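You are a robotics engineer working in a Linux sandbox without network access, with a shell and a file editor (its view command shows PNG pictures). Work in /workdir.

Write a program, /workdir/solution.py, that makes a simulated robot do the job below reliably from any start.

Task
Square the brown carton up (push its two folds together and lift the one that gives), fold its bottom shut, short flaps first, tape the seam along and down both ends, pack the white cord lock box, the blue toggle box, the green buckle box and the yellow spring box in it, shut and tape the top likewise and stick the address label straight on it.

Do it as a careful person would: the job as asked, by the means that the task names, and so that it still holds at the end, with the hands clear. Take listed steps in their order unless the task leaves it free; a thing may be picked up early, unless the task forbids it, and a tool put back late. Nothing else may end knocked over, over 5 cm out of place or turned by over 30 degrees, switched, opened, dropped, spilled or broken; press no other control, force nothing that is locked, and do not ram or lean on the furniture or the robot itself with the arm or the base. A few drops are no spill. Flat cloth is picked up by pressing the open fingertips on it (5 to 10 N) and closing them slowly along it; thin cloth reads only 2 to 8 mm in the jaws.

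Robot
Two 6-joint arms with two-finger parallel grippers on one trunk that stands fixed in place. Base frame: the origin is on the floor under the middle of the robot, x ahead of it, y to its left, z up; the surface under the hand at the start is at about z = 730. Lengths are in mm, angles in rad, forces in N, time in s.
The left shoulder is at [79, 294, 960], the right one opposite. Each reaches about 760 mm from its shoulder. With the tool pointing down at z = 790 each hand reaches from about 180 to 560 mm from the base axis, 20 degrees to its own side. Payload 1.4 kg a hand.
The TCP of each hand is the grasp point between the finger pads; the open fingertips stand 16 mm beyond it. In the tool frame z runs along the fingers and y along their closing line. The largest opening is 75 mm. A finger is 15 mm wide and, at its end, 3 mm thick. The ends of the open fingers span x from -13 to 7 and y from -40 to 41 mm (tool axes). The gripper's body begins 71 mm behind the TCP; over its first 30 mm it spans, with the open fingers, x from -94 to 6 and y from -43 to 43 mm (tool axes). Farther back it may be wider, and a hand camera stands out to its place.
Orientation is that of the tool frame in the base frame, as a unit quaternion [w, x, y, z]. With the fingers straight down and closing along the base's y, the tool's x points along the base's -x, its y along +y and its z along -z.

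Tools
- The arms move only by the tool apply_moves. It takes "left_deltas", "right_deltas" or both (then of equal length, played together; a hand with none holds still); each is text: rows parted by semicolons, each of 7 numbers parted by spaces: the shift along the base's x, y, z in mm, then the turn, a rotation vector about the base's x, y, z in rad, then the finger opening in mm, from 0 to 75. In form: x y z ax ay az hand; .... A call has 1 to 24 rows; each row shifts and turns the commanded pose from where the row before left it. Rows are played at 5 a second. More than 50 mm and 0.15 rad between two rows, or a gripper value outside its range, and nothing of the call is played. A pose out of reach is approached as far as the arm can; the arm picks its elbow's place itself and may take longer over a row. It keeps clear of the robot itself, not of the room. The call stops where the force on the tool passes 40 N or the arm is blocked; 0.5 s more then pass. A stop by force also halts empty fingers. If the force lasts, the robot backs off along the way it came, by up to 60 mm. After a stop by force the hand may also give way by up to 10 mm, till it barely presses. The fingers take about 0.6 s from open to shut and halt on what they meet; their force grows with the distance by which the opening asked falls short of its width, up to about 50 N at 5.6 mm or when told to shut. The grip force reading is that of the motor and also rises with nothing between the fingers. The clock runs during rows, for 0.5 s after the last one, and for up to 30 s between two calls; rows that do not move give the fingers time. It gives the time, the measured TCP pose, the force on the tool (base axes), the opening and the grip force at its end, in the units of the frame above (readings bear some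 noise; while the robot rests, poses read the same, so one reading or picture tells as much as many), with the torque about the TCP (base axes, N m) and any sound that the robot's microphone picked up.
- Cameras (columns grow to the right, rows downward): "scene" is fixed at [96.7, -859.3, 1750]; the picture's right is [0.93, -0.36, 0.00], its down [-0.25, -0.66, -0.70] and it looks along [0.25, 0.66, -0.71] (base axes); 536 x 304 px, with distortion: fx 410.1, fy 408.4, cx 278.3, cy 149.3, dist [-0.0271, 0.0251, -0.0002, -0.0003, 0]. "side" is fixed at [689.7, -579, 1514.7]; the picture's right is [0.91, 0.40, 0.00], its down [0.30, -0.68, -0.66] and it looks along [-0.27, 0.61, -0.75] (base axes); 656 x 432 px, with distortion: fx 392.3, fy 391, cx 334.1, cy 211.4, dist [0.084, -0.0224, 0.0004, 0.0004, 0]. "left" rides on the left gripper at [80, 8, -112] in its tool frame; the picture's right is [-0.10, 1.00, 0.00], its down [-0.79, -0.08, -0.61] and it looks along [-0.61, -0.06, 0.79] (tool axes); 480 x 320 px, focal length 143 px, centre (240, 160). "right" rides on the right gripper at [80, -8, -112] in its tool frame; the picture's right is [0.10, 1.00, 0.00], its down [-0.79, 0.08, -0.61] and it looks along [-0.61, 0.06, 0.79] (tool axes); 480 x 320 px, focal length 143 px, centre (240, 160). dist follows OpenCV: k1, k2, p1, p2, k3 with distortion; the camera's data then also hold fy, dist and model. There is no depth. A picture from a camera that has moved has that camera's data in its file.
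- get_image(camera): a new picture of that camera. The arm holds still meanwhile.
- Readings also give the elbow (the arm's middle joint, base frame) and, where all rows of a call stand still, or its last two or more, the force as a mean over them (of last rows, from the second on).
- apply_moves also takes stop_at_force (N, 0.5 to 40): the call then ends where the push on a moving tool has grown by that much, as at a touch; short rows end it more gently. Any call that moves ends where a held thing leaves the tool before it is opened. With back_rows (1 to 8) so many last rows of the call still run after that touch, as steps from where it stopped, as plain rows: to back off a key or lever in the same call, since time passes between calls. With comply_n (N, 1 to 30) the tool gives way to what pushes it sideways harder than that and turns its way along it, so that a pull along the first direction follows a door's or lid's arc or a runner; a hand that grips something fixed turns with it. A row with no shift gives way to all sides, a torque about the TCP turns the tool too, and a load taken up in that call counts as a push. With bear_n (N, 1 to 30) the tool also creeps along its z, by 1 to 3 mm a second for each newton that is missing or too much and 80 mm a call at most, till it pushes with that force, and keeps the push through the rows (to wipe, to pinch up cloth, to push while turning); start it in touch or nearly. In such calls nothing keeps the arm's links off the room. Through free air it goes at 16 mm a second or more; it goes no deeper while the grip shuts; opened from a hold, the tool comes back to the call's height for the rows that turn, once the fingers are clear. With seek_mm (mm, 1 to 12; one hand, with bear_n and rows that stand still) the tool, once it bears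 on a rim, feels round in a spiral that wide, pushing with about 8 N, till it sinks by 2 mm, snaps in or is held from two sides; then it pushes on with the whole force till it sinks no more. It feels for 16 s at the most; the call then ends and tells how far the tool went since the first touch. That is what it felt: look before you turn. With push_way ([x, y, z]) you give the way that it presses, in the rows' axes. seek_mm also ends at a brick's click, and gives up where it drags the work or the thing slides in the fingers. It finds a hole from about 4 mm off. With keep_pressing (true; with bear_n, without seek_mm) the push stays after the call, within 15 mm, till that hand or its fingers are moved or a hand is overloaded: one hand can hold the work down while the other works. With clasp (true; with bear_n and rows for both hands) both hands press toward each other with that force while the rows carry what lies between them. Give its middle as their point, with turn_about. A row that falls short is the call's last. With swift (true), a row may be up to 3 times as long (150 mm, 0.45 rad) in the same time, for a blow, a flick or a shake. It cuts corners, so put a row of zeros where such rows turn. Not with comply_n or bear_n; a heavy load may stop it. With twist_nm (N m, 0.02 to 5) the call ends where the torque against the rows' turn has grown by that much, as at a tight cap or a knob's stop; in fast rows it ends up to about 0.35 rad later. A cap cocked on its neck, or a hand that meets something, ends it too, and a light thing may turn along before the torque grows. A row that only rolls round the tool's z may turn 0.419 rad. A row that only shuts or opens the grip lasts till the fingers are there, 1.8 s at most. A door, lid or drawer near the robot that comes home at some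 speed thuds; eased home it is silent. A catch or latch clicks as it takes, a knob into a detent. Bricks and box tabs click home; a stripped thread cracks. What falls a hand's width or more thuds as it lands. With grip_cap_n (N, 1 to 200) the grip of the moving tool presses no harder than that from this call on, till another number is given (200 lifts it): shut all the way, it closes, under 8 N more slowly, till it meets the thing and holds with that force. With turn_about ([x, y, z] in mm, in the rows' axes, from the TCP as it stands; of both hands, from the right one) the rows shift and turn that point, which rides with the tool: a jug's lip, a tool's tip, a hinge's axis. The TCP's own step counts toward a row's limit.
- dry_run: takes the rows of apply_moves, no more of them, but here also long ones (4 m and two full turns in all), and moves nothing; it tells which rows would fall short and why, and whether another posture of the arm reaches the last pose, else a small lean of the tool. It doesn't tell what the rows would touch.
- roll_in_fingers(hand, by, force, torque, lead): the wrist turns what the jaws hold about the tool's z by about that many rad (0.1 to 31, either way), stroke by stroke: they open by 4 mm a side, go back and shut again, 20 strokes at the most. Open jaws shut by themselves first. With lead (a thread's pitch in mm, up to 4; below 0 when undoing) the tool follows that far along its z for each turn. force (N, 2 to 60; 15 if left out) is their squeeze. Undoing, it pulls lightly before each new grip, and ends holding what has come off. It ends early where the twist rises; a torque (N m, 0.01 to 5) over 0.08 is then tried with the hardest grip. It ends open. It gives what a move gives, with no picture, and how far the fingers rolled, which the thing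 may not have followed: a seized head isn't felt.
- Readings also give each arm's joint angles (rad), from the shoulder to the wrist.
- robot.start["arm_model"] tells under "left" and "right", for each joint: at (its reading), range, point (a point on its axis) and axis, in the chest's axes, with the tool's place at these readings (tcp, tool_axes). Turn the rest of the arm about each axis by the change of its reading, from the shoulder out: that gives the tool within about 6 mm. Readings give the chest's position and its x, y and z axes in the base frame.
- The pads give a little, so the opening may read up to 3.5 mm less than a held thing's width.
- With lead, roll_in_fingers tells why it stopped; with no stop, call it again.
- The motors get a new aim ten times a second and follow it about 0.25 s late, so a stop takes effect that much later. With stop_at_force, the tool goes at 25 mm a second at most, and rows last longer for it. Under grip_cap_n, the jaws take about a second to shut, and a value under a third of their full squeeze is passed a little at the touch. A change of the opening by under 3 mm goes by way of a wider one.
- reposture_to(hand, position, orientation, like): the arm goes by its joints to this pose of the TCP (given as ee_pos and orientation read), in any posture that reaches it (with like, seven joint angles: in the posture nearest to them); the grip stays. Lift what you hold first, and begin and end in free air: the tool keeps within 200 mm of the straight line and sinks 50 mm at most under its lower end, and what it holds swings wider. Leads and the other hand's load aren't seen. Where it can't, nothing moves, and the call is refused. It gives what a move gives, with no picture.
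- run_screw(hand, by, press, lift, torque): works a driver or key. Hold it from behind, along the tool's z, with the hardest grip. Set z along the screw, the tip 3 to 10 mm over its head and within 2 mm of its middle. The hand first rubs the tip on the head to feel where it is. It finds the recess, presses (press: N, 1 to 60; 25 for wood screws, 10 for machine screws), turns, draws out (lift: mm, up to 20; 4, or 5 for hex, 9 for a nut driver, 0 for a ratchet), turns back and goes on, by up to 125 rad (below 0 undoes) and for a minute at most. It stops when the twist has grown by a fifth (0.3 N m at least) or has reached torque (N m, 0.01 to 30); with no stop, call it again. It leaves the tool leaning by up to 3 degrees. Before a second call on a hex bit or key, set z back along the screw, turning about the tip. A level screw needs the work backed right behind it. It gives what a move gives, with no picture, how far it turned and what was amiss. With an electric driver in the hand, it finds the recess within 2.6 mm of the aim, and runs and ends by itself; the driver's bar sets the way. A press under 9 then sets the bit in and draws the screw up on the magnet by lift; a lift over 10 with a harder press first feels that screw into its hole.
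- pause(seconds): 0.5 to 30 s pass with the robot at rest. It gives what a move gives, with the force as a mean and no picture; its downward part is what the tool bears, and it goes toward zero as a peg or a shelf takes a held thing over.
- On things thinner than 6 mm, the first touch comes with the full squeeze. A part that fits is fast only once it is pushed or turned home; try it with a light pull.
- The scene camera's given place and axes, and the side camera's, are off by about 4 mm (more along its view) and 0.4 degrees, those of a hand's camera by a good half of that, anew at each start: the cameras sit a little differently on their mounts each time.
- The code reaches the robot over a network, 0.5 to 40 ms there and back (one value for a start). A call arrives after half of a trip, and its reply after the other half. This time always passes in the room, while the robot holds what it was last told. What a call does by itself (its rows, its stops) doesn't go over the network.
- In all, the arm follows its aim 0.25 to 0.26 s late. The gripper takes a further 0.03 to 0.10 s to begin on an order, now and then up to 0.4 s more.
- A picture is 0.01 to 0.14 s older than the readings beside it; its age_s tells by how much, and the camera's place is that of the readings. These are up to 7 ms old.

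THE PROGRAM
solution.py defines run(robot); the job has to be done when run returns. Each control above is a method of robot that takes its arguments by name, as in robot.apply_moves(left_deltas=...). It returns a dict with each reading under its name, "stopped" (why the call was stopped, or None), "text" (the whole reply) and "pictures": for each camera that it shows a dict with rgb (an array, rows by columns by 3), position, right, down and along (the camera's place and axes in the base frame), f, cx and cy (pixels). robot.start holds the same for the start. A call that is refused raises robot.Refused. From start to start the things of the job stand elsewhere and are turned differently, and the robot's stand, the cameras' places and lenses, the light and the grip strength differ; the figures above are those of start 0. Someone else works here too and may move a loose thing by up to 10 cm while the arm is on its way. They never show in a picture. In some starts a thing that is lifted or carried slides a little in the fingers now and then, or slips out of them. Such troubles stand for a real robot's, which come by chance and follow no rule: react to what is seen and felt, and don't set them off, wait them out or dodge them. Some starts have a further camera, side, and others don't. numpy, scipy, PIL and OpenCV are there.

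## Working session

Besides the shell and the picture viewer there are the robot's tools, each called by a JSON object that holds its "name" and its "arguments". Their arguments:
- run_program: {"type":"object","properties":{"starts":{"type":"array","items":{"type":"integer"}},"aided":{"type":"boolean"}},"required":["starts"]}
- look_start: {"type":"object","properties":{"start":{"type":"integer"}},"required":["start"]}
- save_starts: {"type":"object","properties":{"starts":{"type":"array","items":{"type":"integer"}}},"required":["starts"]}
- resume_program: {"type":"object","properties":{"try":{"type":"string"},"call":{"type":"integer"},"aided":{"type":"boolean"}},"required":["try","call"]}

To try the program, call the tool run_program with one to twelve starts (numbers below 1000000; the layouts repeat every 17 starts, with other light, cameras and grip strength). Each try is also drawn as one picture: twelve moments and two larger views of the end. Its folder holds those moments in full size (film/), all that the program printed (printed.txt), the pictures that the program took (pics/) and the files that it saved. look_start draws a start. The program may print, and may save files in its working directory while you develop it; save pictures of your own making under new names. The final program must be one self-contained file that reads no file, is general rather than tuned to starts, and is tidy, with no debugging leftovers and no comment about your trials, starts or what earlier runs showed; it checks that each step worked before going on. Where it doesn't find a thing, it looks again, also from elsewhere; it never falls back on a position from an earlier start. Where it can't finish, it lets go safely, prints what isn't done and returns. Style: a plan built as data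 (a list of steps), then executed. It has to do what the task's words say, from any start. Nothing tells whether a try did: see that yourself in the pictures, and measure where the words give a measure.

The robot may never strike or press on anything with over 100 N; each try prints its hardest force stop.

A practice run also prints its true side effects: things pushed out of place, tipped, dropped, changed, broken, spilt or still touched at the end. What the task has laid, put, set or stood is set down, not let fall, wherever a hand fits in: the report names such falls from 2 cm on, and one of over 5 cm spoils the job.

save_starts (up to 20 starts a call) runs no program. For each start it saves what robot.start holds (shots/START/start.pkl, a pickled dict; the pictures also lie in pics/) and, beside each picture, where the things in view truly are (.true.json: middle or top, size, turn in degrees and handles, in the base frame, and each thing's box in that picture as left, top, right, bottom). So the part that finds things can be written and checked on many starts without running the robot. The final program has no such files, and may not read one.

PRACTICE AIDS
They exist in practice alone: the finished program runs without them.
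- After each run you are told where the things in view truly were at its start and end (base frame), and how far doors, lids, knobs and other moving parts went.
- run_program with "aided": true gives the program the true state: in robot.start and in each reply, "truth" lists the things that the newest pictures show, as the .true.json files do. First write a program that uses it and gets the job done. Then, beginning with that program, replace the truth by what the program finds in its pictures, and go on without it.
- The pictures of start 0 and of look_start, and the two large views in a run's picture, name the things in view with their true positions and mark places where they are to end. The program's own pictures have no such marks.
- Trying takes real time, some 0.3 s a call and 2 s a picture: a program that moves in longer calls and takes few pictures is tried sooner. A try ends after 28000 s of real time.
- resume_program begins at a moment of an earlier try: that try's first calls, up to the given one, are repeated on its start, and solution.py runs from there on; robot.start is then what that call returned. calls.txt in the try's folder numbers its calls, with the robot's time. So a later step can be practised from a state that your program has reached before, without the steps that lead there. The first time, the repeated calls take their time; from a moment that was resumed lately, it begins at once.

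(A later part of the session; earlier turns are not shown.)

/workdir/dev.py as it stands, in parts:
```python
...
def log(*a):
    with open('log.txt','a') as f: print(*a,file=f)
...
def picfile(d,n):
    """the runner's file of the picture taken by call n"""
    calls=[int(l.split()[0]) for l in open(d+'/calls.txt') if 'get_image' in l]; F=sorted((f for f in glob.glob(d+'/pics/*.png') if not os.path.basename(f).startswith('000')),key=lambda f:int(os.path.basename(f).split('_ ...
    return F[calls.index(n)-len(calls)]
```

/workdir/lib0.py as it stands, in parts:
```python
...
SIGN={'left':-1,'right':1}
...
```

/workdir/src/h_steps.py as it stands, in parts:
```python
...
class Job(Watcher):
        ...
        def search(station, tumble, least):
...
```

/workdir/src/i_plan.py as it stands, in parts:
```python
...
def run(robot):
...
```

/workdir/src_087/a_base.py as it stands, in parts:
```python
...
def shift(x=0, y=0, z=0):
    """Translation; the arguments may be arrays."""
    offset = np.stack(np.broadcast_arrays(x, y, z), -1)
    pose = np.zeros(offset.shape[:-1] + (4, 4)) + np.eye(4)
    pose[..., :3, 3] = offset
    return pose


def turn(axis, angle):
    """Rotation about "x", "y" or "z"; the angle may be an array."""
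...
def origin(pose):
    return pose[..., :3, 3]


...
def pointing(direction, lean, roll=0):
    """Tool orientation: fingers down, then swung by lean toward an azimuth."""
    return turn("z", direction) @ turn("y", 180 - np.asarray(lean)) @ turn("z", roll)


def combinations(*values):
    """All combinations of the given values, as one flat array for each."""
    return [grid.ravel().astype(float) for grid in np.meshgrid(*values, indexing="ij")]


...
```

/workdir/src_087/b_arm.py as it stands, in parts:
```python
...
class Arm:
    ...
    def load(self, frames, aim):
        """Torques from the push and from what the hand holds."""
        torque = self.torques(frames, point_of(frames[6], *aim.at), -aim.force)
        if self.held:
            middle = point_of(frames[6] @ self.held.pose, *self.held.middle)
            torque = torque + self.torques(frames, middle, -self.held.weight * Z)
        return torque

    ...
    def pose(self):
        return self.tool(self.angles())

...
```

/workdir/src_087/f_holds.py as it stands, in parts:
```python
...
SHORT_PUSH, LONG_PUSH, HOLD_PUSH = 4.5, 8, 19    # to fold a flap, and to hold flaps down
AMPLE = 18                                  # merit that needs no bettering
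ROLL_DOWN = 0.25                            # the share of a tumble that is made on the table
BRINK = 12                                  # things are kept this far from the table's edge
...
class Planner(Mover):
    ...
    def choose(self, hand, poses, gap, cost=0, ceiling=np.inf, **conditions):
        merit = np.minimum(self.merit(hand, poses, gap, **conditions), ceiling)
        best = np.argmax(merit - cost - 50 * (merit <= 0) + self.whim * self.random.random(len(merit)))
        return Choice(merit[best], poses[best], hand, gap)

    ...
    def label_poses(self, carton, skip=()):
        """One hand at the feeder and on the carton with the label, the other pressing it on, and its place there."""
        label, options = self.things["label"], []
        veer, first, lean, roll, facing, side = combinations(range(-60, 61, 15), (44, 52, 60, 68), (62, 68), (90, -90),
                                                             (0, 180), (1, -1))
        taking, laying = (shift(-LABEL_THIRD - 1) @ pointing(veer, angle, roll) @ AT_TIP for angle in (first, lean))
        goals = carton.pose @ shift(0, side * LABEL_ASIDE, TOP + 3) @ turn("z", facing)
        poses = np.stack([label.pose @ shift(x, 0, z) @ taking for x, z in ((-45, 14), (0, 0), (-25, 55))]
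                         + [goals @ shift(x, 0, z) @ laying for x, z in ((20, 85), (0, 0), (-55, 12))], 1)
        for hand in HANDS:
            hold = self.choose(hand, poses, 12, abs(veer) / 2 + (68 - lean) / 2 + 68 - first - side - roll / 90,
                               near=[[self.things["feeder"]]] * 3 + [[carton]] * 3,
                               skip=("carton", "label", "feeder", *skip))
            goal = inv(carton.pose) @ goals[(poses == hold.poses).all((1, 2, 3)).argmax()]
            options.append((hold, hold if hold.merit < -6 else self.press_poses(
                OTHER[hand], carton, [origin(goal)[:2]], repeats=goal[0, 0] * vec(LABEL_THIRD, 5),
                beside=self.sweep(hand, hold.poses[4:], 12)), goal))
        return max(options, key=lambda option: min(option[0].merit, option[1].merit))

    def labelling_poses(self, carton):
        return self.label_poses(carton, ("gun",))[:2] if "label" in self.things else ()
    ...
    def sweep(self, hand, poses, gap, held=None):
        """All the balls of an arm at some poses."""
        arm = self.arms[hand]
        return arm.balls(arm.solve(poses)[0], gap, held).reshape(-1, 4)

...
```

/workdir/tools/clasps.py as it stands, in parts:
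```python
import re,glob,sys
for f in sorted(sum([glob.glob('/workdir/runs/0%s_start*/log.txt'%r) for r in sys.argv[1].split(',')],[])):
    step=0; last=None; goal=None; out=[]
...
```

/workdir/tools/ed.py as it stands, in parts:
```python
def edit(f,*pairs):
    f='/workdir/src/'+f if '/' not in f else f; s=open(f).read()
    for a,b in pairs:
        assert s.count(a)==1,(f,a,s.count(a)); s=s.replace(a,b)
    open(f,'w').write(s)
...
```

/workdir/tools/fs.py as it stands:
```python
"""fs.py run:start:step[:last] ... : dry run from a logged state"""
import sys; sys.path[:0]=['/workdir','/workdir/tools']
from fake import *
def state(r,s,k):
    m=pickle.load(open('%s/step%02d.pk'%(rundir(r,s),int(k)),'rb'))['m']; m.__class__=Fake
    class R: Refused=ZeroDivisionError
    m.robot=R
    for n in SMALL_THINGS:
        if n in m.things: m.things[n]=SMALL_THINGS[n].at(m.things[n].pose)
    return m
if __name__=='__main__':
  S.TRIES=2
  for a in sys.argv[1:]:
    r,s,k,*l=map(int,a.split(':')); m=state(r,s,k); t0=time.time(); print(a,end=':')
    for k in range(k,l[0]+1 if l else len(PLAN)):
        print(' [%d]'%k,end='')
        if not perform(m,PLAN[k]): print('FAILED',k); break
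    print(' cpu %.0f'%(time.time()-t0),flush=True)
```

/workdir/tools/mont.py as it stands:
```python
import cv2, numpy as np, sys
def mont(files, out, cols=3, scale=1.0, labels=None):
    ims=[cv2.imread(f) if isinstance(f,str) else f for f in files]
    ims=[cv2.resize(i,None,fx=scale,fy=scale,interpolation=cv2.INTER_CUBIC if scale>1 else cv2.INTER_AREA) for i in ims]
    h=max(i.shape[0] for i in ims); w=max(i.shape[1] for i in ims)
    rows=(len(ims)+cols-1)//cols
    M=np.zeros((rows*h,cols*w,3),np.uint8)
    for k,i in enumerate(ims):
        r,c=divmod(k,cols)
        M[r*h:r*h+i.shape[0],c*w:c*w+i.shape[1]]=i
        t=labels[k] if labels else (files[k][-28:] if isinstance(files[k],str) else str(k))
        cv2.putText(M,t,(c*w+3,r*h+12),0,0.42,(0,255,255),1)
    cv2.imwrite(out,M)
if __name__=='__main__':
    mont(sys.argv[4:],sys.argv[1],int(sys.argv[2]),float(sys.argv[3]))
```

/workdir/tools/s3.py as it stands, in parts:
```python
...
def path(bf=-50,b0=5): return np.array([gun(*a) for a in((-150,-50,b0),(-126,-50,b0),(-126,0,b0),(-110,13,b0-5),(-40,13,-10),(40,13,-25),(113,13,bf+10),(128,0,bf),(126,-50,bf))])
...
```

```bash
cd /workdir; grep -h "confirm label\|there label" runs/08[5-7]_start*/log.txt -H | sed -E 's/runs\///; s/\/log.txt//' | cut -c1-120; cat tools/pic.py; ls runs/087_start76 | head -20; cat > /tmp/lab.py <<'E'
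import sys; sys.path[:0]=['/workdir','/workdir/tools']
from fs import *
for r,s in ((87,76),(86,59)):
    m=state(r,s,24); self=m; carton=m.things['carton']
    label=self.things['label']
    veer, first, lean, roll, facing, side = combinations(range(-60, 61, 15), (44, 52, 60, 68), (62, 68), (90, -90),(0, 180), (1, -1))
    taking, laying = (shift(-LABEL_THIRD - 1) @ pointing(veer, angle, roll) @ AT_TIP for angle in (first, lean))
    goals = carton.pose @ shift(0, side * LABEL_ASIDE, TOP + 3) @ turn("z", facing)
    poses = np.stack([label.pose @ shift(x, 0, z) @ taking for x, z in ((-45, 14), (0, 0), (-25, 55))] + [goals @ shift(x, 0, z) @ laying for x, z in ((20, 85), (0, 0), (-55, 12))], 1)
    for hand in HANDS:
        hold = self.choose(hand, poses, 12, abs(veer) / 2 + (68 - lean) / 2 + 68 - first - side - roll / 90, near=[[self.things["feeder"]]] * 3 + [[carton]] * 3, skip=("carton", "label", "feeder"))
        k=(poses == hold.poses).all((1, 2, 3)).argmax()
        print(r,s,hand,hold.merit,veer[k],first[k],lean[k],roll[k],facing[k],side[k], origin(label.pose), origin(hold.poses[1]),LABEL_THIRD)
    o=m.label_poses(carton); print(o[0].hand,o[0].merit,o[1].merit)
E
timeout 100 python /tmp/lab.py
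```

```text
085_start37:#866 1463s confirm label 74/0 d1.4 lrs 633,-310/37 err [ 1. -3.  0.] 0.5
085_start38:#1014 1680s confirm label 48/8 d2.3 lrs 655,-359/0 err [12. -2.  0.] 0.5
085_start44:#1075 1882s confirm label 47/5 d2.3 lrs 686,-242/-17 err [ 6. -6.  0.] -0.5
085_start45:#902 1567s confirm label 49/0 d1.8 lrs 636,-157/-21 err [13.  2.  0.] 0.5
085_start46:#925 1564s confirm label 82/8 d1.5 lrs 542,-307/0 err [-1.  0.  0.] 0.4
085_start47:#883 1490s confirm label 84/0 d1.5 lrs 620,-328/-21 err [ 3. -2.  0.] -0.2
086_start50:#963 1632s confirm label 33/18 d2.2 lrs 709,-304/18 err [ 4. -1.  0.] -0.3
086_start52:#1010 1776s confirm label 78/0 d1.8 lrs 694,-257/0 err [1. 0. 0.] 0.0
086_start54:#832 1470s confirm label 107/3 d1.4 lrs 632,-310/36 err [-0. -3.  0.] 0.4
086_start55:#1040 1738s confirm label 35/5 d2.4 lrs 658,-357/0 err [15.  0.  0.] 0.0
086_start56:#1010 1800s confirm label 55/10 d1.6 lrs 801,-244/-26 err [11. -4.  0.] -0.3
086_start57:#975 1691s confirm label 66/0 d1.5 lrs 627,-279/-14 err [ 5. -5.  0.] -0.3
086_start58:#1060 1787s confirm label 101/0 d1.2 lrs 606,-335/36 err [-1. -1.  0.] -0.1
086_start59:#942 1638s confirm label 60/0 d1.3 ls 539,-268/-20 err [ 5. -3.  0.] -0.3
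086_start60:#822 1436s confirm label 61/18 d1.6 lrs 685,-302/-1 err [-0. -1.  0.] -0.1
086_start65:#1106 1994s confirm label 44/3 d1.9 lrs 759,-166/-25 err [14. -2.  0.] 0.2
087_start62:#950 1647s confirm label 90/0 d1.3 lrs 628,-159/-21 err [5. 0. 0.] -0.2
087_start62:#963 1666s there label 12/57 d3.7 ls 654,-157/-21 err [ 255. -243.  -78.] -88.5 tilt 42
087_start63:#924 1673s confirm label 67/6 d1.5 ls 540,-304/1 err [-3.  3.  0.] 0.8
087_start63:#936 1695s there label 2/69 d43.9 ls 563,-304/0 err [ 138. -335.  -80.] 49.4 tilt 40
087_start68:#905 1521s confirm label 51/4 d2.1 lrs 640,-318/-17 err [ 2. -0.  0.] -0.7
087_start68:#918 1541s there label 0/44 d59.4 ls 640,-320/-16 err [ 235. -385.  -81.] 74.2 tilt 41
087_start69:#922 1576s confirm label 51/22 d2.0 lrs 700,-256/-0 err [7. 1. 0.] -0.0
087_start69:#934 1594s there label 0/64 d59.4 lrs 699,-256/0 err [ 265. -334.  -82.] -68.6 tilt 41
087_start73:#960 1685s confirm label 61/8 d1.4 lrs 803,-244/-26 err [13. -4.  0.] -0.3
087_start73:#973 1706s there label 3/49 d44.3 ls 783,-284/-19 err [ 361. -344.  -78.] 74.6 tilt 41
087_start74:#984 1618s confirm label 30/37 d2.0 lrs 628,-277/-13 err [ 6. -2.  0.] 0.6
087_start74:#1000 1642s confirm label 59/4 d1.6 lrs 627,-277/-14 err [ 5. -2.  0.] 0.4
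087_start74:#1013 1660s there label 0/46 d59.4 ls 628,-275/-14 err [ 238. -353.  -81.] 89.4 tilt 41
087_start75:#894 1559s confirm label 70/19 d1.4 lrs 606,-334/36 err [-1.  0.  0.] 0.1
087_start75:#907 1582s there label 10/44 d40.1 ls 620,-322/36 err [ 217. -246.  -85.] -84.3 tilt 40
087_start76:#881 1589s confirm label 74/0 d1.1 lrs 544,-264/-20 err [10.  2.  0.] 0.4
087_start76:#894 1609s there label 80/0 d1.4 lrs 544,-264/-20 err [10.  2.  0.] 0.5
087_start76:#909 1631s confirm label 79/0 d1.1 lrs 543,-264/-20 err [9. 2. 0.] 0.2
087_start76:#938 1676s there label 69/0 d1.5 lrs 543,-265/-20 err [9. 1. 0.] 0.3
087_start76:#993 1760s confirm label 61/0 d1.3 lrs 544,-264/-20 err [10.  2.  0.] 0.2
087_start76:#1004 1780s there label 0/37 d59.4 ls 544,-264/-19 err [ 152. -378.  -78.] 71.6 tilt 41
087_start82:#1060 1992s confirm label 44/4 d1.9 lrs 760,-164/-25 err [15. -0.  0.] -0.1
"""pic.py run:start:call[:x0:y0:x1:y1] ... pictures taken by calls"""
import sys; sys.path[:0]=['/workdir','/workdir/tools']
from dev import *
from mont import mont
from PIL import Image
ims=[]
for a in sys.argv[1:]:
    p=list(map(int,a.split(':'))); im=Image.open(picfile(rundir(*p[:2]),p[2])).convert('RGB')
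    if p[3:]: im=im.crop(p[3:])
    ims.append(np.array(im.resize((600,400),Image.LANCZOS))[...,::-1].copy())
mont(ims,'/workdir/v/m.png',min(2,len(ims)),1.0,sys.argv[1:])
calls.txt
film
film.png
log.txt
pics
printed.txt
solution.py
step00.pk
step01.pk
step02.pk
step03.pk
step04.pk
step05.pk
step06.pk
step07.pk
step08.pk
step09.pk
step10.pk
step11.pk
step12.pk
87 76 left 12.59330940246582 -15.0 68.0 62.0 -90.0 180.0 -1.0 [ 543.5 -263.4  805. ] [ 492.7 -244.5  811. ] 38
87 76 right 12.490266799926758 30.0 60.0 62.0 -90.0 180.0 -1.0 [ 543.5 -263.4  805. ] [ 493.6 -255.9  813. ] 38
left 12.59330940246582 30.0
86 59 left 1.2075280102213617 0.0 68.0 68.0 -90.0 180.0 -1.0 [ 539.7 -266.2  805. ] [ 488.  -250.9  811. ] 38
86 59 right 8.70574951171875 30.0 60.0 62.0 -90.0 180.0 -1.0 [ 539.7 -266.2  805. ] [ 489.9 -258.5  813. ] 38
left 1.2075280102213617 30.0
```

```bash
cd /workdir; for d in runs/08[5-7]_start*; do for c in $(grep "confirm label" $d/log.txt | sed -E 's/^#([0-9]+).*/\1/'); do echo -n "$(basename $d) $c: "; sed -n "$((c+2)),$((c+3))p" $d/calls.txt | grep -o "left_deltas\|right_deltas" | tr '\n' ' '; echo; done; done; sed -n '880,890p;993,1000p' runs/087_start76/calls.txt | cut -c1-200; sed -n 284,314p runs/087_start76/log.txt | cut -c1-160; ls runs/087_start76/pics | awk -F_ '$1>=876 && $1<=1006' | tr '\n' ' '
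```

```text
085_start37 866: 
085_start38 1014: 
085_start44 1075: 
085_start45 902: 
085_start46 925: 
085_start47 883: 
086_start50 963: 
086_start52 1010: 
086_start54 832: 
086_start55 1040: 
086_start56 1010: 
086_start57 975: 
086_start58 1060: 
086_start59 942: 
086_start60 822: 
086_start65 1106: 
087_start62 950: 
087_start63 924: 
087_start68 905: 
087_start69 922: 
087_start73 960: 
087_start74 984: 
087_start74 1000: 
087_start75 894: 
087_start76 881: 
087_start76 909: 
087_start76 993: 
087_start82 1060: 
880 1589.2 s get_image
881 1589.3 s get_image
882 1591.0 s apply_moves
883 1593.2 s apply_moves
884 1594.1 s apply_moves
885 1595.3 s apply_moves
886 1596.4 s apply_moves
887 1598.8 s apply_moves
888 1601.9 s apply_moves
889 1606.8 s apply_moves
890 1608.1 s apply_moves
993 1760.7 s get_image
994 1762.8 s apply_moves
995 1764.9 s apply_moves
996 1765.8 s apply_moves
997 1768.2 s apply_moves
998 1771.3 s apply_moves
999 1776.2 s apply_moves
1000 1778.6 s apply_moves
== 24 stick the address label on #873 1573s real 2831 cpu 280
#874 1573s see carton 148/5 d0.9 lrs 432,-16/137 sk-2 [90. 90. 90. 90.] err [ 8.  3. -0.] 0.5 sk-2 fl[nan 90. 99. 90.]
#874 1573s see label 97/0 d1.0 lrs 543,-263/-19 err [9. 3. 0.] 1.1
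#881 1589s confirm label 74/0 d1.1 lrs 544,-264/-20 err [10.  2.  0.] 0.4
#894 1609s confirm carton 146/12 d0.8 lrs 430,-15/137 sk-3 [90. 90. 90. 90.] err [ 8.  3. -0.] 0.0 sk-2 fl[90. 90. 99. 90.]
#894 1609s there label 80/0 d1.4 lrs 544,-264/-20 err [10.  2.  0.] 0.5
#894 TROUBLE stick the address label on: the label has stayed on the feeder
#903 1622s see carton 173/35 d0.9 lrs 429,-14/138 sk-2 [90. 90. 90. 90.] err [8. 3. 0.] 0.3 sk-2 fl[90. 90. 99. 90.]
#903 1622s see label 72/11 d1.5 lrs 543,-263/-19 err [9. 3. 0.] 0.9
#909 1631s confirm label 79/0 d1.1 lrs 543,-264/-20 err [9. 2. 0.] 0.2
#922 1652s confirm carton 124/22 d0.8 lrs 418,-2/136 sk-2 [90. 90. 90. 90.] err [8. 3. 0.] 0.2 sk-2 fl[90. 90. 98. 90.]
#922 TROUBLE stick the address label on: the carton has moved
#932 1666s see carton 175/35 d0.9 lrs 418,-2/136 sk-2 [90. 90. 90. 90.] err [7. 3. 0.] 0.3 sk-2 fl[90. 90. 98. 90.]
#938 1676s confirm carton 148/28 d0.8 lrs 418,-2/136 sk-2 [90. 90. 90. 90.] err [ 7.  3. -0.] 0.2 sk-2 fl[90. 90. 98. 90.]
#938 1676s there label 69/0 d1.5 lrs 543,-265/-20 err [9. 1. 0.] 0.3
#938 TROUBLE stick the address label on: the label has stayed on the feeder
#947 1688s see carton 167/25 d0.9 lrs 418,-1/136 sk-2 [90. 90. 90. 90.] err [7. 4. 0.] 0.1 sk-2 fl[90. 90. 98. 90.]
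#947 clasp 430,105/90 [25, 20]
#955 1703s confirm carton 124/12 d1.0 lrs 417,-1/136 sk-1 [90. 90. 90. 90.] err [ 7.  4. -0.] 0.3 sk-2 fl[90. 90. 98. 90.]
#962 1714s see carton 108/10 d1.1 lrs 432,105/93 sk-1 [90. 90. 90. 90.] err [ 7.  4. -0.] 0.8 sk-2 fl[90. 90. 98. 90.]
#962 1714s see label 41/0 d1.7 ls 544,-264/-19 err [10.  2.  0.] 0.6
#962 1714s see gun 70/13 d1.2 ls 368,-378/76
#968 1723s confirm gun 96/16 d0.7 lrs 369,-379/76 err [ 8. -1.  0.] -0.2
#974 put gun 330,-480/75
#983 1746s see gun 56/29 d0.8 lrs 329,-480/75 err [ 9. -3.  0.] 1.1
#987 1752s see gun 119/47 d0.6 lrrs 330,-478/75 err [10. -1.  0.] 1.1
#993 1760s confirm label 61/0 d1.3 lrs 544,-264/-20 err [10.  2.  0.] 0.2
#1004 1780s confirm carton 132/4 d0.7 lrs 431,104/93 sk-2 [90. 90. 90. 90.] err [ 6.  3. -0.] 0.6 sk-2 fl[90. 90. 98. 90.]
#1004 1780s there label 0/37 d59.4 ls 544,-264/-19 err [ 152. -378.  -78.] 71.6 tilt 41
#1009 1785s laid label 41/6 d2.6 lrs 399,116/90 err [  4.   7. -13.] 0.1 tilt 12
#1024 1818s see stuck 40/4 d1.8 lrs 398,111/92 err [5. 5. 0.] -0.8
898_left.json 898_left.png 899_scene.json 899_scene.png 903_right.json 903_right.png 904_scene.json 904_scene.png 905_left.json 905_left.png 910_left.json 910_left.png 911_right.json 911_right.png 912_scene.json 912_scene.png 923_left.json 923_left.png 924_right.json 924_right.png 925_scene.json 925_scene.png 932_left.json 932_left.png 933_right.json 933_right.png 934_scene.json 934_scene.png 938_left.json 938_left.png 939_right.json 939_right.png 940_scene.json 940_scene.png 951_left.json 951_left.png 952_right.json 952_right.png 953_scene.json 953_scene.png 961_left.json 961_left.png 962_right.json 962_right.png 963_scene.json 963_scene.png 967_left.json 967_left.png 968_right.json 968_right.png 969_scene.json 969_scene.png 976_left.json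 976_left.png 977_right.json 977_right.png 978_scene.json 978_scene.png 984_left.json 984_left.png 985_right.json 985_right.png 986_scene.json 986_scene.png 991_left.json 991_left.png 992_right.json 992_right.png 993_scene.json 993_scene.png 997_left.json 997_left.png 998_right.json 998_right.png 999_scene.json 999_scene.png 
```

```bash
cd /workdir; cat > /tmp/wh.py <<'E'
import sys,glob,re,json; sys.path[:0]=['/workdir','/workdir/tools']
from dev import *
for d in sorted(glob.glob('runs/08[3-7]_start*')):
    for l in open(d+'/log.txt'):
        if 'confirm label' in l:
            c=int(l.split()[0][1:]); xy=np.array([float(v) for v in re.search(r' (\d+),(-?\d+)/',l).groups()]); o={}
            for k in range(c-5,c+1):
                try: f=picfile(d,k)
                except Exception: continue
                if not f: continue
                for h in ('left','right'):
                    if f.endswith(h+'.png'):
                        try: o[h]=np.round(json.load(open(f[:-3]+'json'))['position'])
                        except Exception as e: pass
            if o:
                h=min(o,key=lambda h:np.linalg.norm(o[h][:2]-xy)); print(d[5:],c,h,xy,o[h],len(o))
E
timeout 60 python /tmp/wh.py; grep -n "def settle" -A22 src/d_motion.py; grep -n "def picfile" -A12 dev.py
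```

```text
083_start23 860 right [ 623. -278.] [ 399. -270.  872.] 2
083_start28 840 left [ 633. -160.] [ 416. -177.  875.] 2
083_start28 859 left [ 636. -162.] [ 410. -183.  876.] 2
083_start33 965 right [ 711. -302.] [ 522. -220.  882.] 2
083_start34 991 right [ 643. -322.] [ 448. -183.  868.] 2
083_start35 1003 right [ 700. -257.] [ 490. -180.  864.] 2
083_start39 936 right [ 802. -243.] [613. -95. 862.] 2
083_start41 1031 right [ 603. -335.] [ 400. -317.  862.] 2
083_start43 914 right [ 685. -300.] [ 482. -218.  859.] 2
085_start37 866 right [ 633. -310.] [ 487. -229.  853.] 2
085_start38 1014 right [ 655. -359.] [ 449. -281.  857.] 2
085_start44 1075 right [ 686. -242.] [ 511. -104.  873.] 2
085_start45 902 left [ 636. -157.] [ 417. -172.  872.] 2
085_start46 925 right [ 542. -307.] [ 338. -223.  875.] 2
085_start47 883 right [ 620. -328.] [ 457. -180.  886.] 2
086_start50 963 right [ 709. -304.] [ 484. -294.  860.] 2
086_start52 1010 right [ 694. -257.] [ 488. -178.  863.] 2
086_start54 832 right [ 632. -310.] [ 444. -283.  854.] 2
086_start55 1040 right [ 658. -357.] [ 450. -277.  860.] 2
086_start56 1010 right [ 801. -244.] [613. -98. 866.] 2
086_start57 975 right [ 627. -279.] [ 455. -145.  876.] 2
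086_start58 1060 right [ 606. -335.] [ 458. -261.  882.] 2
086_start59 942 left [ 539. -268.] [ 324. -243.  887.] 1
086_start60 822 right [ 685. -302.] [ 548. -169.  854.] 2
086_start65 1106 right [ 759. -166.] [580. -31. 844.] 2
087_start62 950 right [ 628. -159.] [ 406. -153.  874.] 2
087_start63 924 left [ 540. -304.] [ 296. -327.  885.] 1
087_start68 905 right [ 640. -318.] [ 456. -186.  885.] 2
087_start69 922 right [ 700. -256.] [ 492. -178.  865.] 2
087_start73 960 right [ 803. -244.] [ 612. -102.  861.] 2
087_start74 984 right [ 628. -277.] [ 398. -273.  876.] 2
087_start74 1000 right [ 627. -277.] [ 401. -273.  876.] 2
087_start75 894 right [ 606. -334.] [ 400. -314.  862.] 2
087_start76 881 left [ 544. -264.] [ 322. -246.  887.] 2
087_start76 909 left [ 543. -264.] [ 325. -243.  885.] 2
087_start76 993 right [ 544. -264.] [ 317. -200.  867.] 2
087_start82 1060 right [ 760. -164.] [581. -29. 847.] 2
134:    def settle(self, hand, tolerance=1.0):
135-        """Trim away what friction has left of the way to the aim. Only in free air."""
136-        arm = self.arms[hand]
137-        wanted = arm.settings(arm.aim)[0]
138-        for _ in range(3):
139-            if norm(self.lag(hand)) < tolerance:
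140-                return
141-            miss = wanted - arm.reading
142-            back = (miss * arm.lead < 0) & (abs(miss) * LEVERS > tolerance / 2)
143-            arm.lead = np.where(back, 0.7 * DRAG * np.sign(miss), arm.lead + miss)
144-            self.send({hand: [arm.order(arm.aim)] * 2})
145-
146-    def steer(self, hand, aims, trim=np.zeros(3)):
147-        """Move a hand that bears on a surface, and keep it on its course. Gives the last trim."""
148-        for aim in aims:
149-            self.move({hand: [aim._replace(pose=moved(aim.pose, trim))]}, 6, dwell=1)
150-            miss, normal = self.lag(hand) - trim, unit(aim.force)
151-            if norm(miss) > 25:
152-                raise Trouble(f"the {hand} hand has left its course")
153-            trim = trim + 0.7 * (miss - normal * (miss @ normal))
154-            self.peek("steer")
155-        return trim
156-
130:def picfile(d,n):
131-    """the runner's file of the picture taken by call n"""
132-    calls=[int(l.split()[0]) for l in open(d+'/calls.txt') if 'get_image' in l]; F=sorted((f for f in glob.glob(d+'/pics/*.png') if not os.path.basename(f).startswith('000')),key=lambda f:int(os.path.basename(f).split('_')[0]))
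133-    return F[calls.index(n)-len(calls)]
```

```bash
cd /workdir; python - <<'E'
import sys; sys.path.insert(0,'tools')
from ed import edit
edit('f_holds.py',
('''        """One hand at the feeder and on the carton with the label, the other pressing it on, and its place there."""
''','''        """One hand at the feeder and on the carton with the label, the other pressing it on, and its place there.

        Reaching across to the feeder is a last resort.
        """
'''),
('''            goal = inv(carton.pose) @ goals[(poses == hold.poses).all((1, 2, 3)).argmax()]
''','''            if SIGN[hand] * label.pose[1, 3] > 0:
                hold = hold._replace(merit=min(hold.merit, 2))
            goal = inv(carton.pose) @ goals[(poses == hold.poses).all((1, 2, 3)).argmax()]
'''))
E
grep -n "^SIGN" src/*.py; grep -n "def best_place" -A24 src/f_holds.py
(timeout 70 python tools/fs.py 87:62:24:24 87:76:24:24 85:45:24:24 > /tmp/a1 2>&1 &  timeout 70 python tools/fs.py 87:63:24:24 86:59:24:24 86:65:24:24 > /tmp/a2 2>&1; wait); cat /tmp/a1 /tmp/a2
```

```text
src/a_base.py:26:SIGN = {"left": -1, "right": 1}
456:    def best_place(self, places, needs, least=0):
457-        """The first of some places where all needs are amply met, or else the best."""
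458-        best, most = None, least
459-        for count, place in enumerate(itertools.islice(places, 60 if least else 500)):
460-            merit = np.inf
461-            for choice in needs(place):
462-                merit = min(merit, choice.merit)
463-                if merit <= most:
464-                    break
465-            if merit > most:
466-                best, most = place, merit
467-            if best and most > AMPLE * (1 - count / 70):
468-                break
469-        return best
470-
471-    def free_places(self, name, thing, ideal, yaws, spread=(180, 270), room=0):
472-        """A thing at free places of the table, those near an ideal (x, y, yaw) first."""
473-        level = inv(spot(*origin(thing.pose)[:2], 0, yaw_of(thing.pose))) @ rested(thing).pose
474-        x, y, yaw = combinations(range(-spread[0], spread[0] + 1, 30), range(-spread[1], spread[1] + 1, 45), yaws)
475-        poses, table = spot(ideal[0] + x, ideal[1] + y, 0, yaw) @ level, self.things["table"].pose
476-        spare = carry(inv(table) @ poses @ inv(thing.pose), thing.feet())[..., 0].min(-1) + TABLE_HALF[0] - BRINK
477-        order = np.argsort(norm(np.c_[x, 0.6 * y, 3 * (yaw - ideal[2])], axis=1) + np.interp(spare, (0, 30), (70, 0)))
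478-        poses = moved(poses, np.clip(1 - spare, 0, 35)[:, None] * table[:3, 0])[order]
479-        on_table = (abs(origin(inv(table) @ poses)[:, :2]) < TABLE_HALF).all(1)
480-        for place in map(thing.at, poses[on_table & (block_distance(origin(poses), self.obstacles((name, "table"))) > 40)]):
87:62:24:24: [24] >430,60/70 cpu 26
87:76:24:24: [24] >429,59/80 gun>330,-480/75 cpu 6
85:45:24:24: [24] >430,60/80 cpu 2
87:63:24:24: [24] >430,59/129 gun>329,-480/35 cpu 64
86:59:24:24: [24] >430,59/79 gun>330,-480/75 cpu 5
```

```bash
cd /workdir; python - <<'E'
import sys; sys.path.insert(0,'tools')
from ed import edit
edit('f_holds.py',
('''        for hand in HANDS:
            hold = self.choose(hand, poses, 12, abs(veer)''','''        nearer = "left" if label.pose[1, 3] > 0 else "right"
        for hand in (nearer, OTHER[nearer]):
            hold = self.choose(hand, poses, 12, abs(veer)'''),
('''            if SIGN[hand] * label.pose[1, 3] > 0:
                hold = hold._replace(merit=min(hold.merit, 2))
''','''            if hand != nearer:
                hold = hold._replace(merit=min(hold.merit, SCANT))
'''),
('''                beside=self.sweep(hand, hold.poses[4:], 12)), goal))
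''','''                beside=self.sweep(hand, hold.poses[4:], 12)), goal))
            if min(choice.merit for choice in options[-1][:2]) > SCANT:
                break
'''),
('''AMPLE = 18                                  # merit that needs no bettering
''','''AMPLE, SCANT = 18, 2                        # merit that needs no bettering, and merit that barely does
'''))
E
(timeout 40 python tools/fs.py 87:76:24:24 86:65:24:24 > /tmp/a1 2>&1 &  timeout 40 python tools/fs.py 87:63:24:24  > /tmp/a2 2>&1; wait); cat /tmp/a1 /tmp/a2; python tools/build.py; grep -n "open(\|pickle\|truth\|peek\|print(" solution.py; python -m pyflakes solution.py 2>&1 | head; sed -n 1,30p solution.py; sed -n 1,128p dev.py
```

```text
87:76:24:24: [24] >429,59/80 gun>330,-480/75 cpu 5
86:65:24:24: [24] gun>420,-435/35 >520,60/70 cpu 7
2897 lines
2793:    def is_open(self, angle):
2882:            print(f"{step.what}: {trouble}")
2895:            print("Not done:", "; ".join(later.what for later in PLAN[number:]))
2897:    print("The carton is packed, taped and labelled.")
python3.13: No module named pyflakes
"""Erect, tape, pack, close and label a carton with two arms.

The job is the list PLAN at the end of this file. Every step looks at what it is
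about to touch, picks hand poses that the arms can reach without hitting anything,
moves, and looks again to see that it worked.

Lengths are in mm, forces in N. Poses are 4 x 4 matrices in the base frame. Angles
are in degrees, except joint angles and rotation vectors, which are in radians.
"""
import collections
import contextlib
import copy
import functools
import itertools
import operator

import cv2
import numpy as np
from numpy.linalg import inv, norm
from scipy.sparse import csgraph
from scipy.spatial.transform import Rotation

X, Y, Z = np.eye(3)
HANDS = ("left", "right")
OTHER = {"left": "right", "right": "left"}
SIGN = {"left": -1, "right": 1}


class Trouble(Exception):
    """Something did not go as it should."""
"""development harness: loads src/*.py into one namespace, counts calls, saves/resumes state"""
import glob,pickle,sys,time,types,os
sys.path[:0]=['/workdir','/workdir/tools']
S=types.ModuleType('core'); sys.modules['core']=S
for f in sorted(glob.glob(os.environ.get('SRC','/workdir/src')+'/*.py')): exec(compile(open(f).read(),f,'exec'),S.__dict__)
from core import *
import lib0
Thing.core=Thing.falls=(); Thing.shaken=False; Mover.slipped=None; Mover.sounds=[]
np.set_printoptions(precision=1,suppress=True,linewidth=200)
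def log(*a):
    with open('log.txt','a') as f: print(*a,file=f)
class Tap:
    def __init__(s,r,n=0): s.r=r; s.n=n; s.start=r.start; s.Refused=r.Refused; s.truth=r.start.get('truth',[]); s.pics=0; s.t0=time.time(); s.limit=1e9
    def __getattr__(s,k):
        f=getattr(s.r,k)
        def g(**kw):
            if time.time()-s.t0>s.limit: raise Quit('time')
            try: r=f(**kw)
            except s.Refused as e: log('  !! refused',s.n,k,str(e)[:200]); raise
            s.n+=1
            if k=='get_image': s.truth=r.get('truth',[]); s.pics+=1
            else:
                for l in r['text'].split('\n'):
                    if l and not l.startswith(('left_','right_','chest','t:')) and 'joints allow' not in l and 'stops so far' not in l: log('  !!',s.n,l[:200])
            return r
        return g
class Quit(BaseException): pass
def TT(m): return {t['name'].replace('brown carton ',''):t for t in m.robot.truth}
def true_carton(T):
    o,R,th,fl,e=lib0.carton_from_truth(T); P=np.eye(4); P[:3,:3]=R; P[:3,3]=o+R@vec(-75*cos(th),1.75+75*sin(th),0)
    c=Carton(P,th-90); c.flaps=np.array([[fl.get(k+e,np.nan) for k in 'lbrf'] for e in 'tb'])
    if R[2,2]<-.7: c.pose=P@turn('x',180); c.skew=-c.skew; c.flaps=c.flaps[::-1][:,[0,3,2,1]]
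    if abs(R[2,2])>.7 and c.pose[1,0]<0: c.pose=c.pose@turn('z',180); c.flaps=np.roll(c.flaps,2,1)
    return c
def rundir(run,start): return '/workdir/runs/%03d_start%d'%(int(run),int(start))
def slim(v):
    w=copy.copy(v); w.lens={k:x for k,x in v.lens.items() if k!='rgb'}; w.rgb=w.colours=None; w.png=cv2.imencode('.png',np.ascontiguousarray(v.lens['rgb'],np.uint8))[1]; return w
def fat(w,d):
    pass
    w.lens['rgb']=cv2.imdecode(w.png,1) if hasattr(w,'png') else cv2.imread(picfile(d,int(w.file[:3])))[:,:,::-1].copy(); w.rgb=cv2.GaussianBlur(w.lens['rgb'],(0,0),.7); w.colours=w.sort_colours(); return w
def dump(m,file,**more):
    w=copy.copy(m); w.robot=None; w.views={}; w.seen=set(); w.reply={k:v for k,v in m.reply.items() if k not in('arm_model','truth')}
    pickle.dump(dict(m=w,truth=m.robot.truth,n=m.robot.n,**more),open(file,'wb'))
def look(run,start,n):
    """a logged look: dict with m, views, name, sighting, truth"""
    d=rundir(run,start); o=pickle.load(open(sorted(glob.glob('%s/v%03d*.pk'%(d,int(n))))[0] if str(n).isdigit() else '%s/v%s.pk'%(d,n),'rb')); o['views']=[fat(v,d) for v in o['views']]; o['T']={t['name'].replace('brown carton ',''):t for t in o['truth']}; return o
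PP=lambda t:'%.0f,%.0f/%.0f'%(*origin(t.pose)[:2],yaw_of(t.pose))
def cstr(c): return PP(c)+' sk%.0f %s'%(c.skew,c.flaps[0].round())+(' tilt %.0f'%np.degrees(np.arccos(min(1,c.pose[2,2]))) if .05<c.pose[2,2]<.999 else ' lies'*bool(c.lies()))
def tcarton(m):
    try: return true_carton(TT(m))
    except Exception: return None
def gun_truth(m):
    g=TT(m).get('red tape gun'); a=m.arms['right']
    if not g or not a.held or a.held.name!='gun': return None
    c,R=lib0.gun_from_truth(g,(a.pose()@a.held.pose)[:3,:3]); P=shift(*c); P[:3,:3]=R; return P
class Dev(Job):
    SNAP=()
    def view_of(m,name,picture):
        v=super().view_of(name,picture); v.file='%03d_%s'%(m.robot.n,name); return v
    def peek(m,note,name=None,s=None,views=None):
        head='#%d %.0fs %s'%(m.robot.n,m.reply['t'],note)
        if name is None:
            txt=' '.join('%s%s%s'%(h[0].upper(),-m.lag(h).round(),np.round(m.reply[h+'_wrist_force'])) for h in HANDS)
            if note in m.SNAP:
                m.robot.get_image(camera='side' if 'side' in m.cams else 'scene'); c=tcarton(m); txt+=' true '+cstr(c) if c else ''
                if c and (P:=gun_truth(m)) is not None: P=inv(c.pose)@P; txt+=' roller %s swing %.0f axis %s'%((point_of(P,*ROLLER)-TOP*Z).round(),np.degrees(np.arcsin(-P[0,0])),(P[:3,2]*57.3).round())
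            return log(head,txt)
        dump(m,'v%03d%s.pk'%(m.robot.n,name[:3]+note[0]),views=[slim(v) for v in views],name=name,sighting=s)
        if note=='tape': return log(head,(s*10).round())
        t=TT(m).get({'gun':'red tape gun','label':'address label','stuck label':'address label'}.get(getattr(s.thing,'name',name),getattr(s.thing,'name',name)))
        txt='%s %d/%d d%.1f %s '%(name.split()[0],s.found,s.missed,s.doubt,''.join(v.file.split('_')[1][0] for v in views))
        if name=='carton':
            c=tcarton(m); txt+=cstr(s.thing)
            if c: txt+=' err %s %.1f sk%.0f fl%s'%((origin(s.thing.pose)-origin(c.pose)).round(),wrap(yaw_of(s.thing.pose)-yaw_of(c.pose),180),c.skew,c.flaps[0].round())+(' TILT' if .05<c.pose[2,2]<.999 else '')
        else:
            txt+=PP(s.thing)
            if t: txt+=' err %s %.1f'%((origin(s.thing.pose)-t['centre']).round(),wrap(yaw_of(s.thing.pose)-t['yaw']-90*('label' in t['name']),180))+(' tilt %d'%t['tilt'] if t['tilt'] else '')
        log(head,txt)
    def restart(m,h):
        a=m.arms[h]
        if a.command is not None: log('  !! %d stop %s trail %.0fmm %.0fdeg F%s push %s'%(m.robot.n,h,*apart(a.command,m.read_pose(h)),np.round(m.reply[h+'_wrist_force']),a.aim.force.round()))
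        super().restart(h)
    def recover(m):
        try: super().recover()
        except Exception: import traceback; log(traceback.format_exc()); raise
    def put(m,h,pose): log('#%d put'%m.robot.n,m.arms[h].held.name.split()[0],PP(m.arms[h].held.at(pose))); super().put(h,pose)
    def drag(m,n,way,c): log('#%d drag'%m.robot.n,n,PP(way[-1]),[round(x.merit) for x in c]); super().drag(n,way,c)
    def clasp(m,n,way,c): log('#%d clasp'%m.robot.n,PP(way[-1]),[round(x.merit) for x in c]); super().clasp(n,way,c)
def drive(robot,last=99,troubles=3,minutes=60,resume=None,snap=(),first=None):
    """run the plan with logging; resume=(run,start,step)"""
    cv2.setNumThreads(1); Dev.SNAP=snap; k0=0; count=[0]
    if resume:
        o=pickle.load(open('%s/step%02d.pk'%(rundir(*resume[:2]),resume[2]),'rb')); m=o['m']; m.robot=Tap(robot,o['n']); k0=resume[2]
    else: m=Dev(Tap(robot)); m.cams=list(robot.start['pictures'])
    m.robot.limit=minutes*60
    def say(*a):
        if sys.exc_info()[0] and not issubclass(sys.exc_info()[0],Trouble): import traceback; log(traceback.format_exc())
        log('#%d TROUBLE'%m.robot.n,*a); count[0]+=1
        if count[0]>=troubles: raise Quit('troubles')
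    S.print=say
    try:
        if first: first(m)
        for k in range(k0,min(last+1,len(PLAN))):
            log('== %d %s #%d %.0fs real %.0f cpu %.0f'%(k,PLAN[k].what,m.robot.n,m.reply['t'],time.time()-m.robot.t0,time.process_time())); dump(m,'step%02d.pk'%k)
            if not perform(m,PLAN[k]): raise Quit('failed')
        k+=1; dump(m,'step%02d.pk'%k); end='done'
    except Quit as e: end=str(e)
    except Exception:
        import traceback; log(traceback.format_exc()); end=traceback.format_exc()[-300:]
    txt='END step %d %s #%d sim %.0f real %.0f cpu %.0f pics %d'%(k,end,m.robot.n,m.reply['t'],time.time()-m.robot.t0,time.process_time(),m.robot.pics); log(txt); print(txt)

def cam_pose(p):
    P=shift(*p['position']); P[:3,:3]=np.c_[p['right'],p['down'],p['along']]; return P
COL=np.array([(140,170,200),(170,130,80),(230,140,20),(255,0,0),(255,255,0),(0,200,0),(0,0,255),(255,255,255),(150,150,150),(30,30,30),(150,80,90)],np.uint8)
def draw(v,things,s=1.0,classes=False,reach=3):
    im=cv2.resize((COL[v.colours] if classes else v.lens['rgb'])[:,:,::-1],None,fx=s,fy=s,interpolation=cv2.INTER_CUBIC).copy()
    cv2.drawContours(im,cv2.findContours(cv2.resize(np.isfinite(v.screen).astype(np.uint8),im.shape[1::-1],interpolation=0),cv2.RETR_LIST,cv2.CHAIN_APPROX_NONE)[0],-1,(255,0,255),1)
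    for t in things:
        for col,bl in t.looks():
            E=edge_points(bl)[:,0]; mm=v.match(col,bl,getattr(v,'scr',[])+t.solid().blocks(),[],reach); v.rim=mm.expected
            for u in v.project(E[getattr(v,'rim',slice(None))]): cv2.circle(im,tuple(((u+.5)*s-.5).round().astype(int).tolist()),1,(0,0,255),-1)
            for u in v.project(E[mm.index]): cv2.circle(im,tuple(((u+.5)*s-.5).round().astype(int).tolist()),1,(0,255,0),-1)
    return im[::-1,::-1].copy() if v.camera.arm else im
def zoom(v,things,centre,half,classes=False,size=300,reach=3):
    c=v.project(np.array([centre],float))[0]; r=max(12,half*v.focal[0]/((centre-origin(v.pose))@v.pose[:3,2])); s=size/2/r
    im=draw(v,things,s,classes,reach)
    if v.camera.arm: im=im[::-1,::-1]
    im[[0,-1]]=im[:,[0,-1]]=0; im=cv2.getRectSubPix(np.ascontiguousarray(im),(size,size),tuple(((c+.5)*s).tolist()))
```

```bash
cd /workdir; cat /tmp/driver.py; grep -n "setNumThreads\|THREADS" src/*.py lib0.py; env | grep -i thread; grep -n "\.core\b\|\.falls\b\|shaken\|slipped\|sounds" src/[a-g]*.py | cut -c1-170; grep -n "\.cams\|\.file\b" src/*.py
```

```text
import sys; sys.path.insert(0,'/workdir')
from dev import *
def run(robot):
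    drive(robot,troubles=20,minutes=58,snap=('failed',))
src/c_things.py:44:    is searched for. falls: the ways in which it may come to lie once it is shaken, as by a fall.
src/c_things.py:51:        self.pose, self.shape, self.core, self.patches, self.own_marks = pose, shape, core, patches, marks
src/c_things.py:53:        self.falls, self.shaken = falls, False
src/c_things.py:67:        return Thing(self.pose, self.core)
src/c_things.py:71:        return vec(40, 40, 0, 0, 0, 0.3) + self.shaken * vec(0, 0, 6, 0.12, 0.12, 0)
src/c_things.py:83:        return [self.at(spot(*origin(self.pose)[:2], TABLE, 0) @ fall) for fall in self.falls if self.shaken]
src/c_things.py:87:        fall = max(self.falls or [moved(self.pose, -TABLE * Z)], key=lambda fall: fall[2, :3] @ self.pose[2, :3])
src/c_things.py:89:        return self.at(moved(pose, np.r_[origin(self.pose - pose)[:2], TABLE]), shaken=False)
src/c_things.py:202:        return rested(self.at(spot(*origin(self.pose), yaw_of(self.pose @ inv(face))) @ face, shaken=False))
src/d_motion.py:20:        self.slipped = None                 # the hand from which a thing has just slipped
src/d_motion.py:21:        self.sounds = []                    # what was heard in each call
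src/d_motion.py:30:        self.sounds.append(reply["text"].partition("heard:")[2].partition("\n")[0])
src/d_motion.py:91:                self.slipped = hand
src/g_sight.py:84:        taken = [b for other in others if not other.shaken for b in other.solid().blocks()]
src/g_sight.py:236:        if best.missed > 0.3 * best.found or radius > 200 or thing.shaken and attitudes:
src/g_sight.py:240:            if thing.shaken and attitudes:
src/g_sight.py:263:        """Where and how a thing is now. One that is shaken, or not found as it was, is looked at from several sides."""
src/g_sight.py:269:            if thing.shaken:
src/g_sight.py:275:                thing, sure = self.things[name].at(self.things[name].pose, shaken=thing.shaken), sure + 1
src/g_sight.py:276:                if sure > thing.shaken:
src/g_sight.py:279:                thing = thing.at(thing.pose, shaken=True)
src/g_sight.py:286:        """Whether the pictures at hand show that a thing has left its place. It then counts as shaken."""
src/g_sight.py:291:        elif thing.shaken or sighting.missed < 2 * sighting.found + 20:
src/g_sight.py:294:        self.things[name] = thing.at(thing.pose, shaken=True)
```

```bash
cd /workdir; python - <<'E'
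import sys; sys.path.insert(0,'tools')
from ed import edit
edit('i_plan.py',('''def run(robot):
    job = Job(robot)
''','''def run(robot):
    cv2.setNumThreads(1)
    job = Job(robot)
'''))
E
python tools/build.py; rm -rf src_088; cp -r src src_088; cp solution.py /workdir/src_088/solution_088.txt; cd /tmp && python -c "
import importlib.util
s=importlib.util.spec_from_file_location('sol','/workdir/solution.py'); m=importlib.util.module_from_spec(s); s.loader.exec_module(m); print(len(m.PLAN))"; pgrep -fa "tools/"
```

```text
2898 lines
28
```

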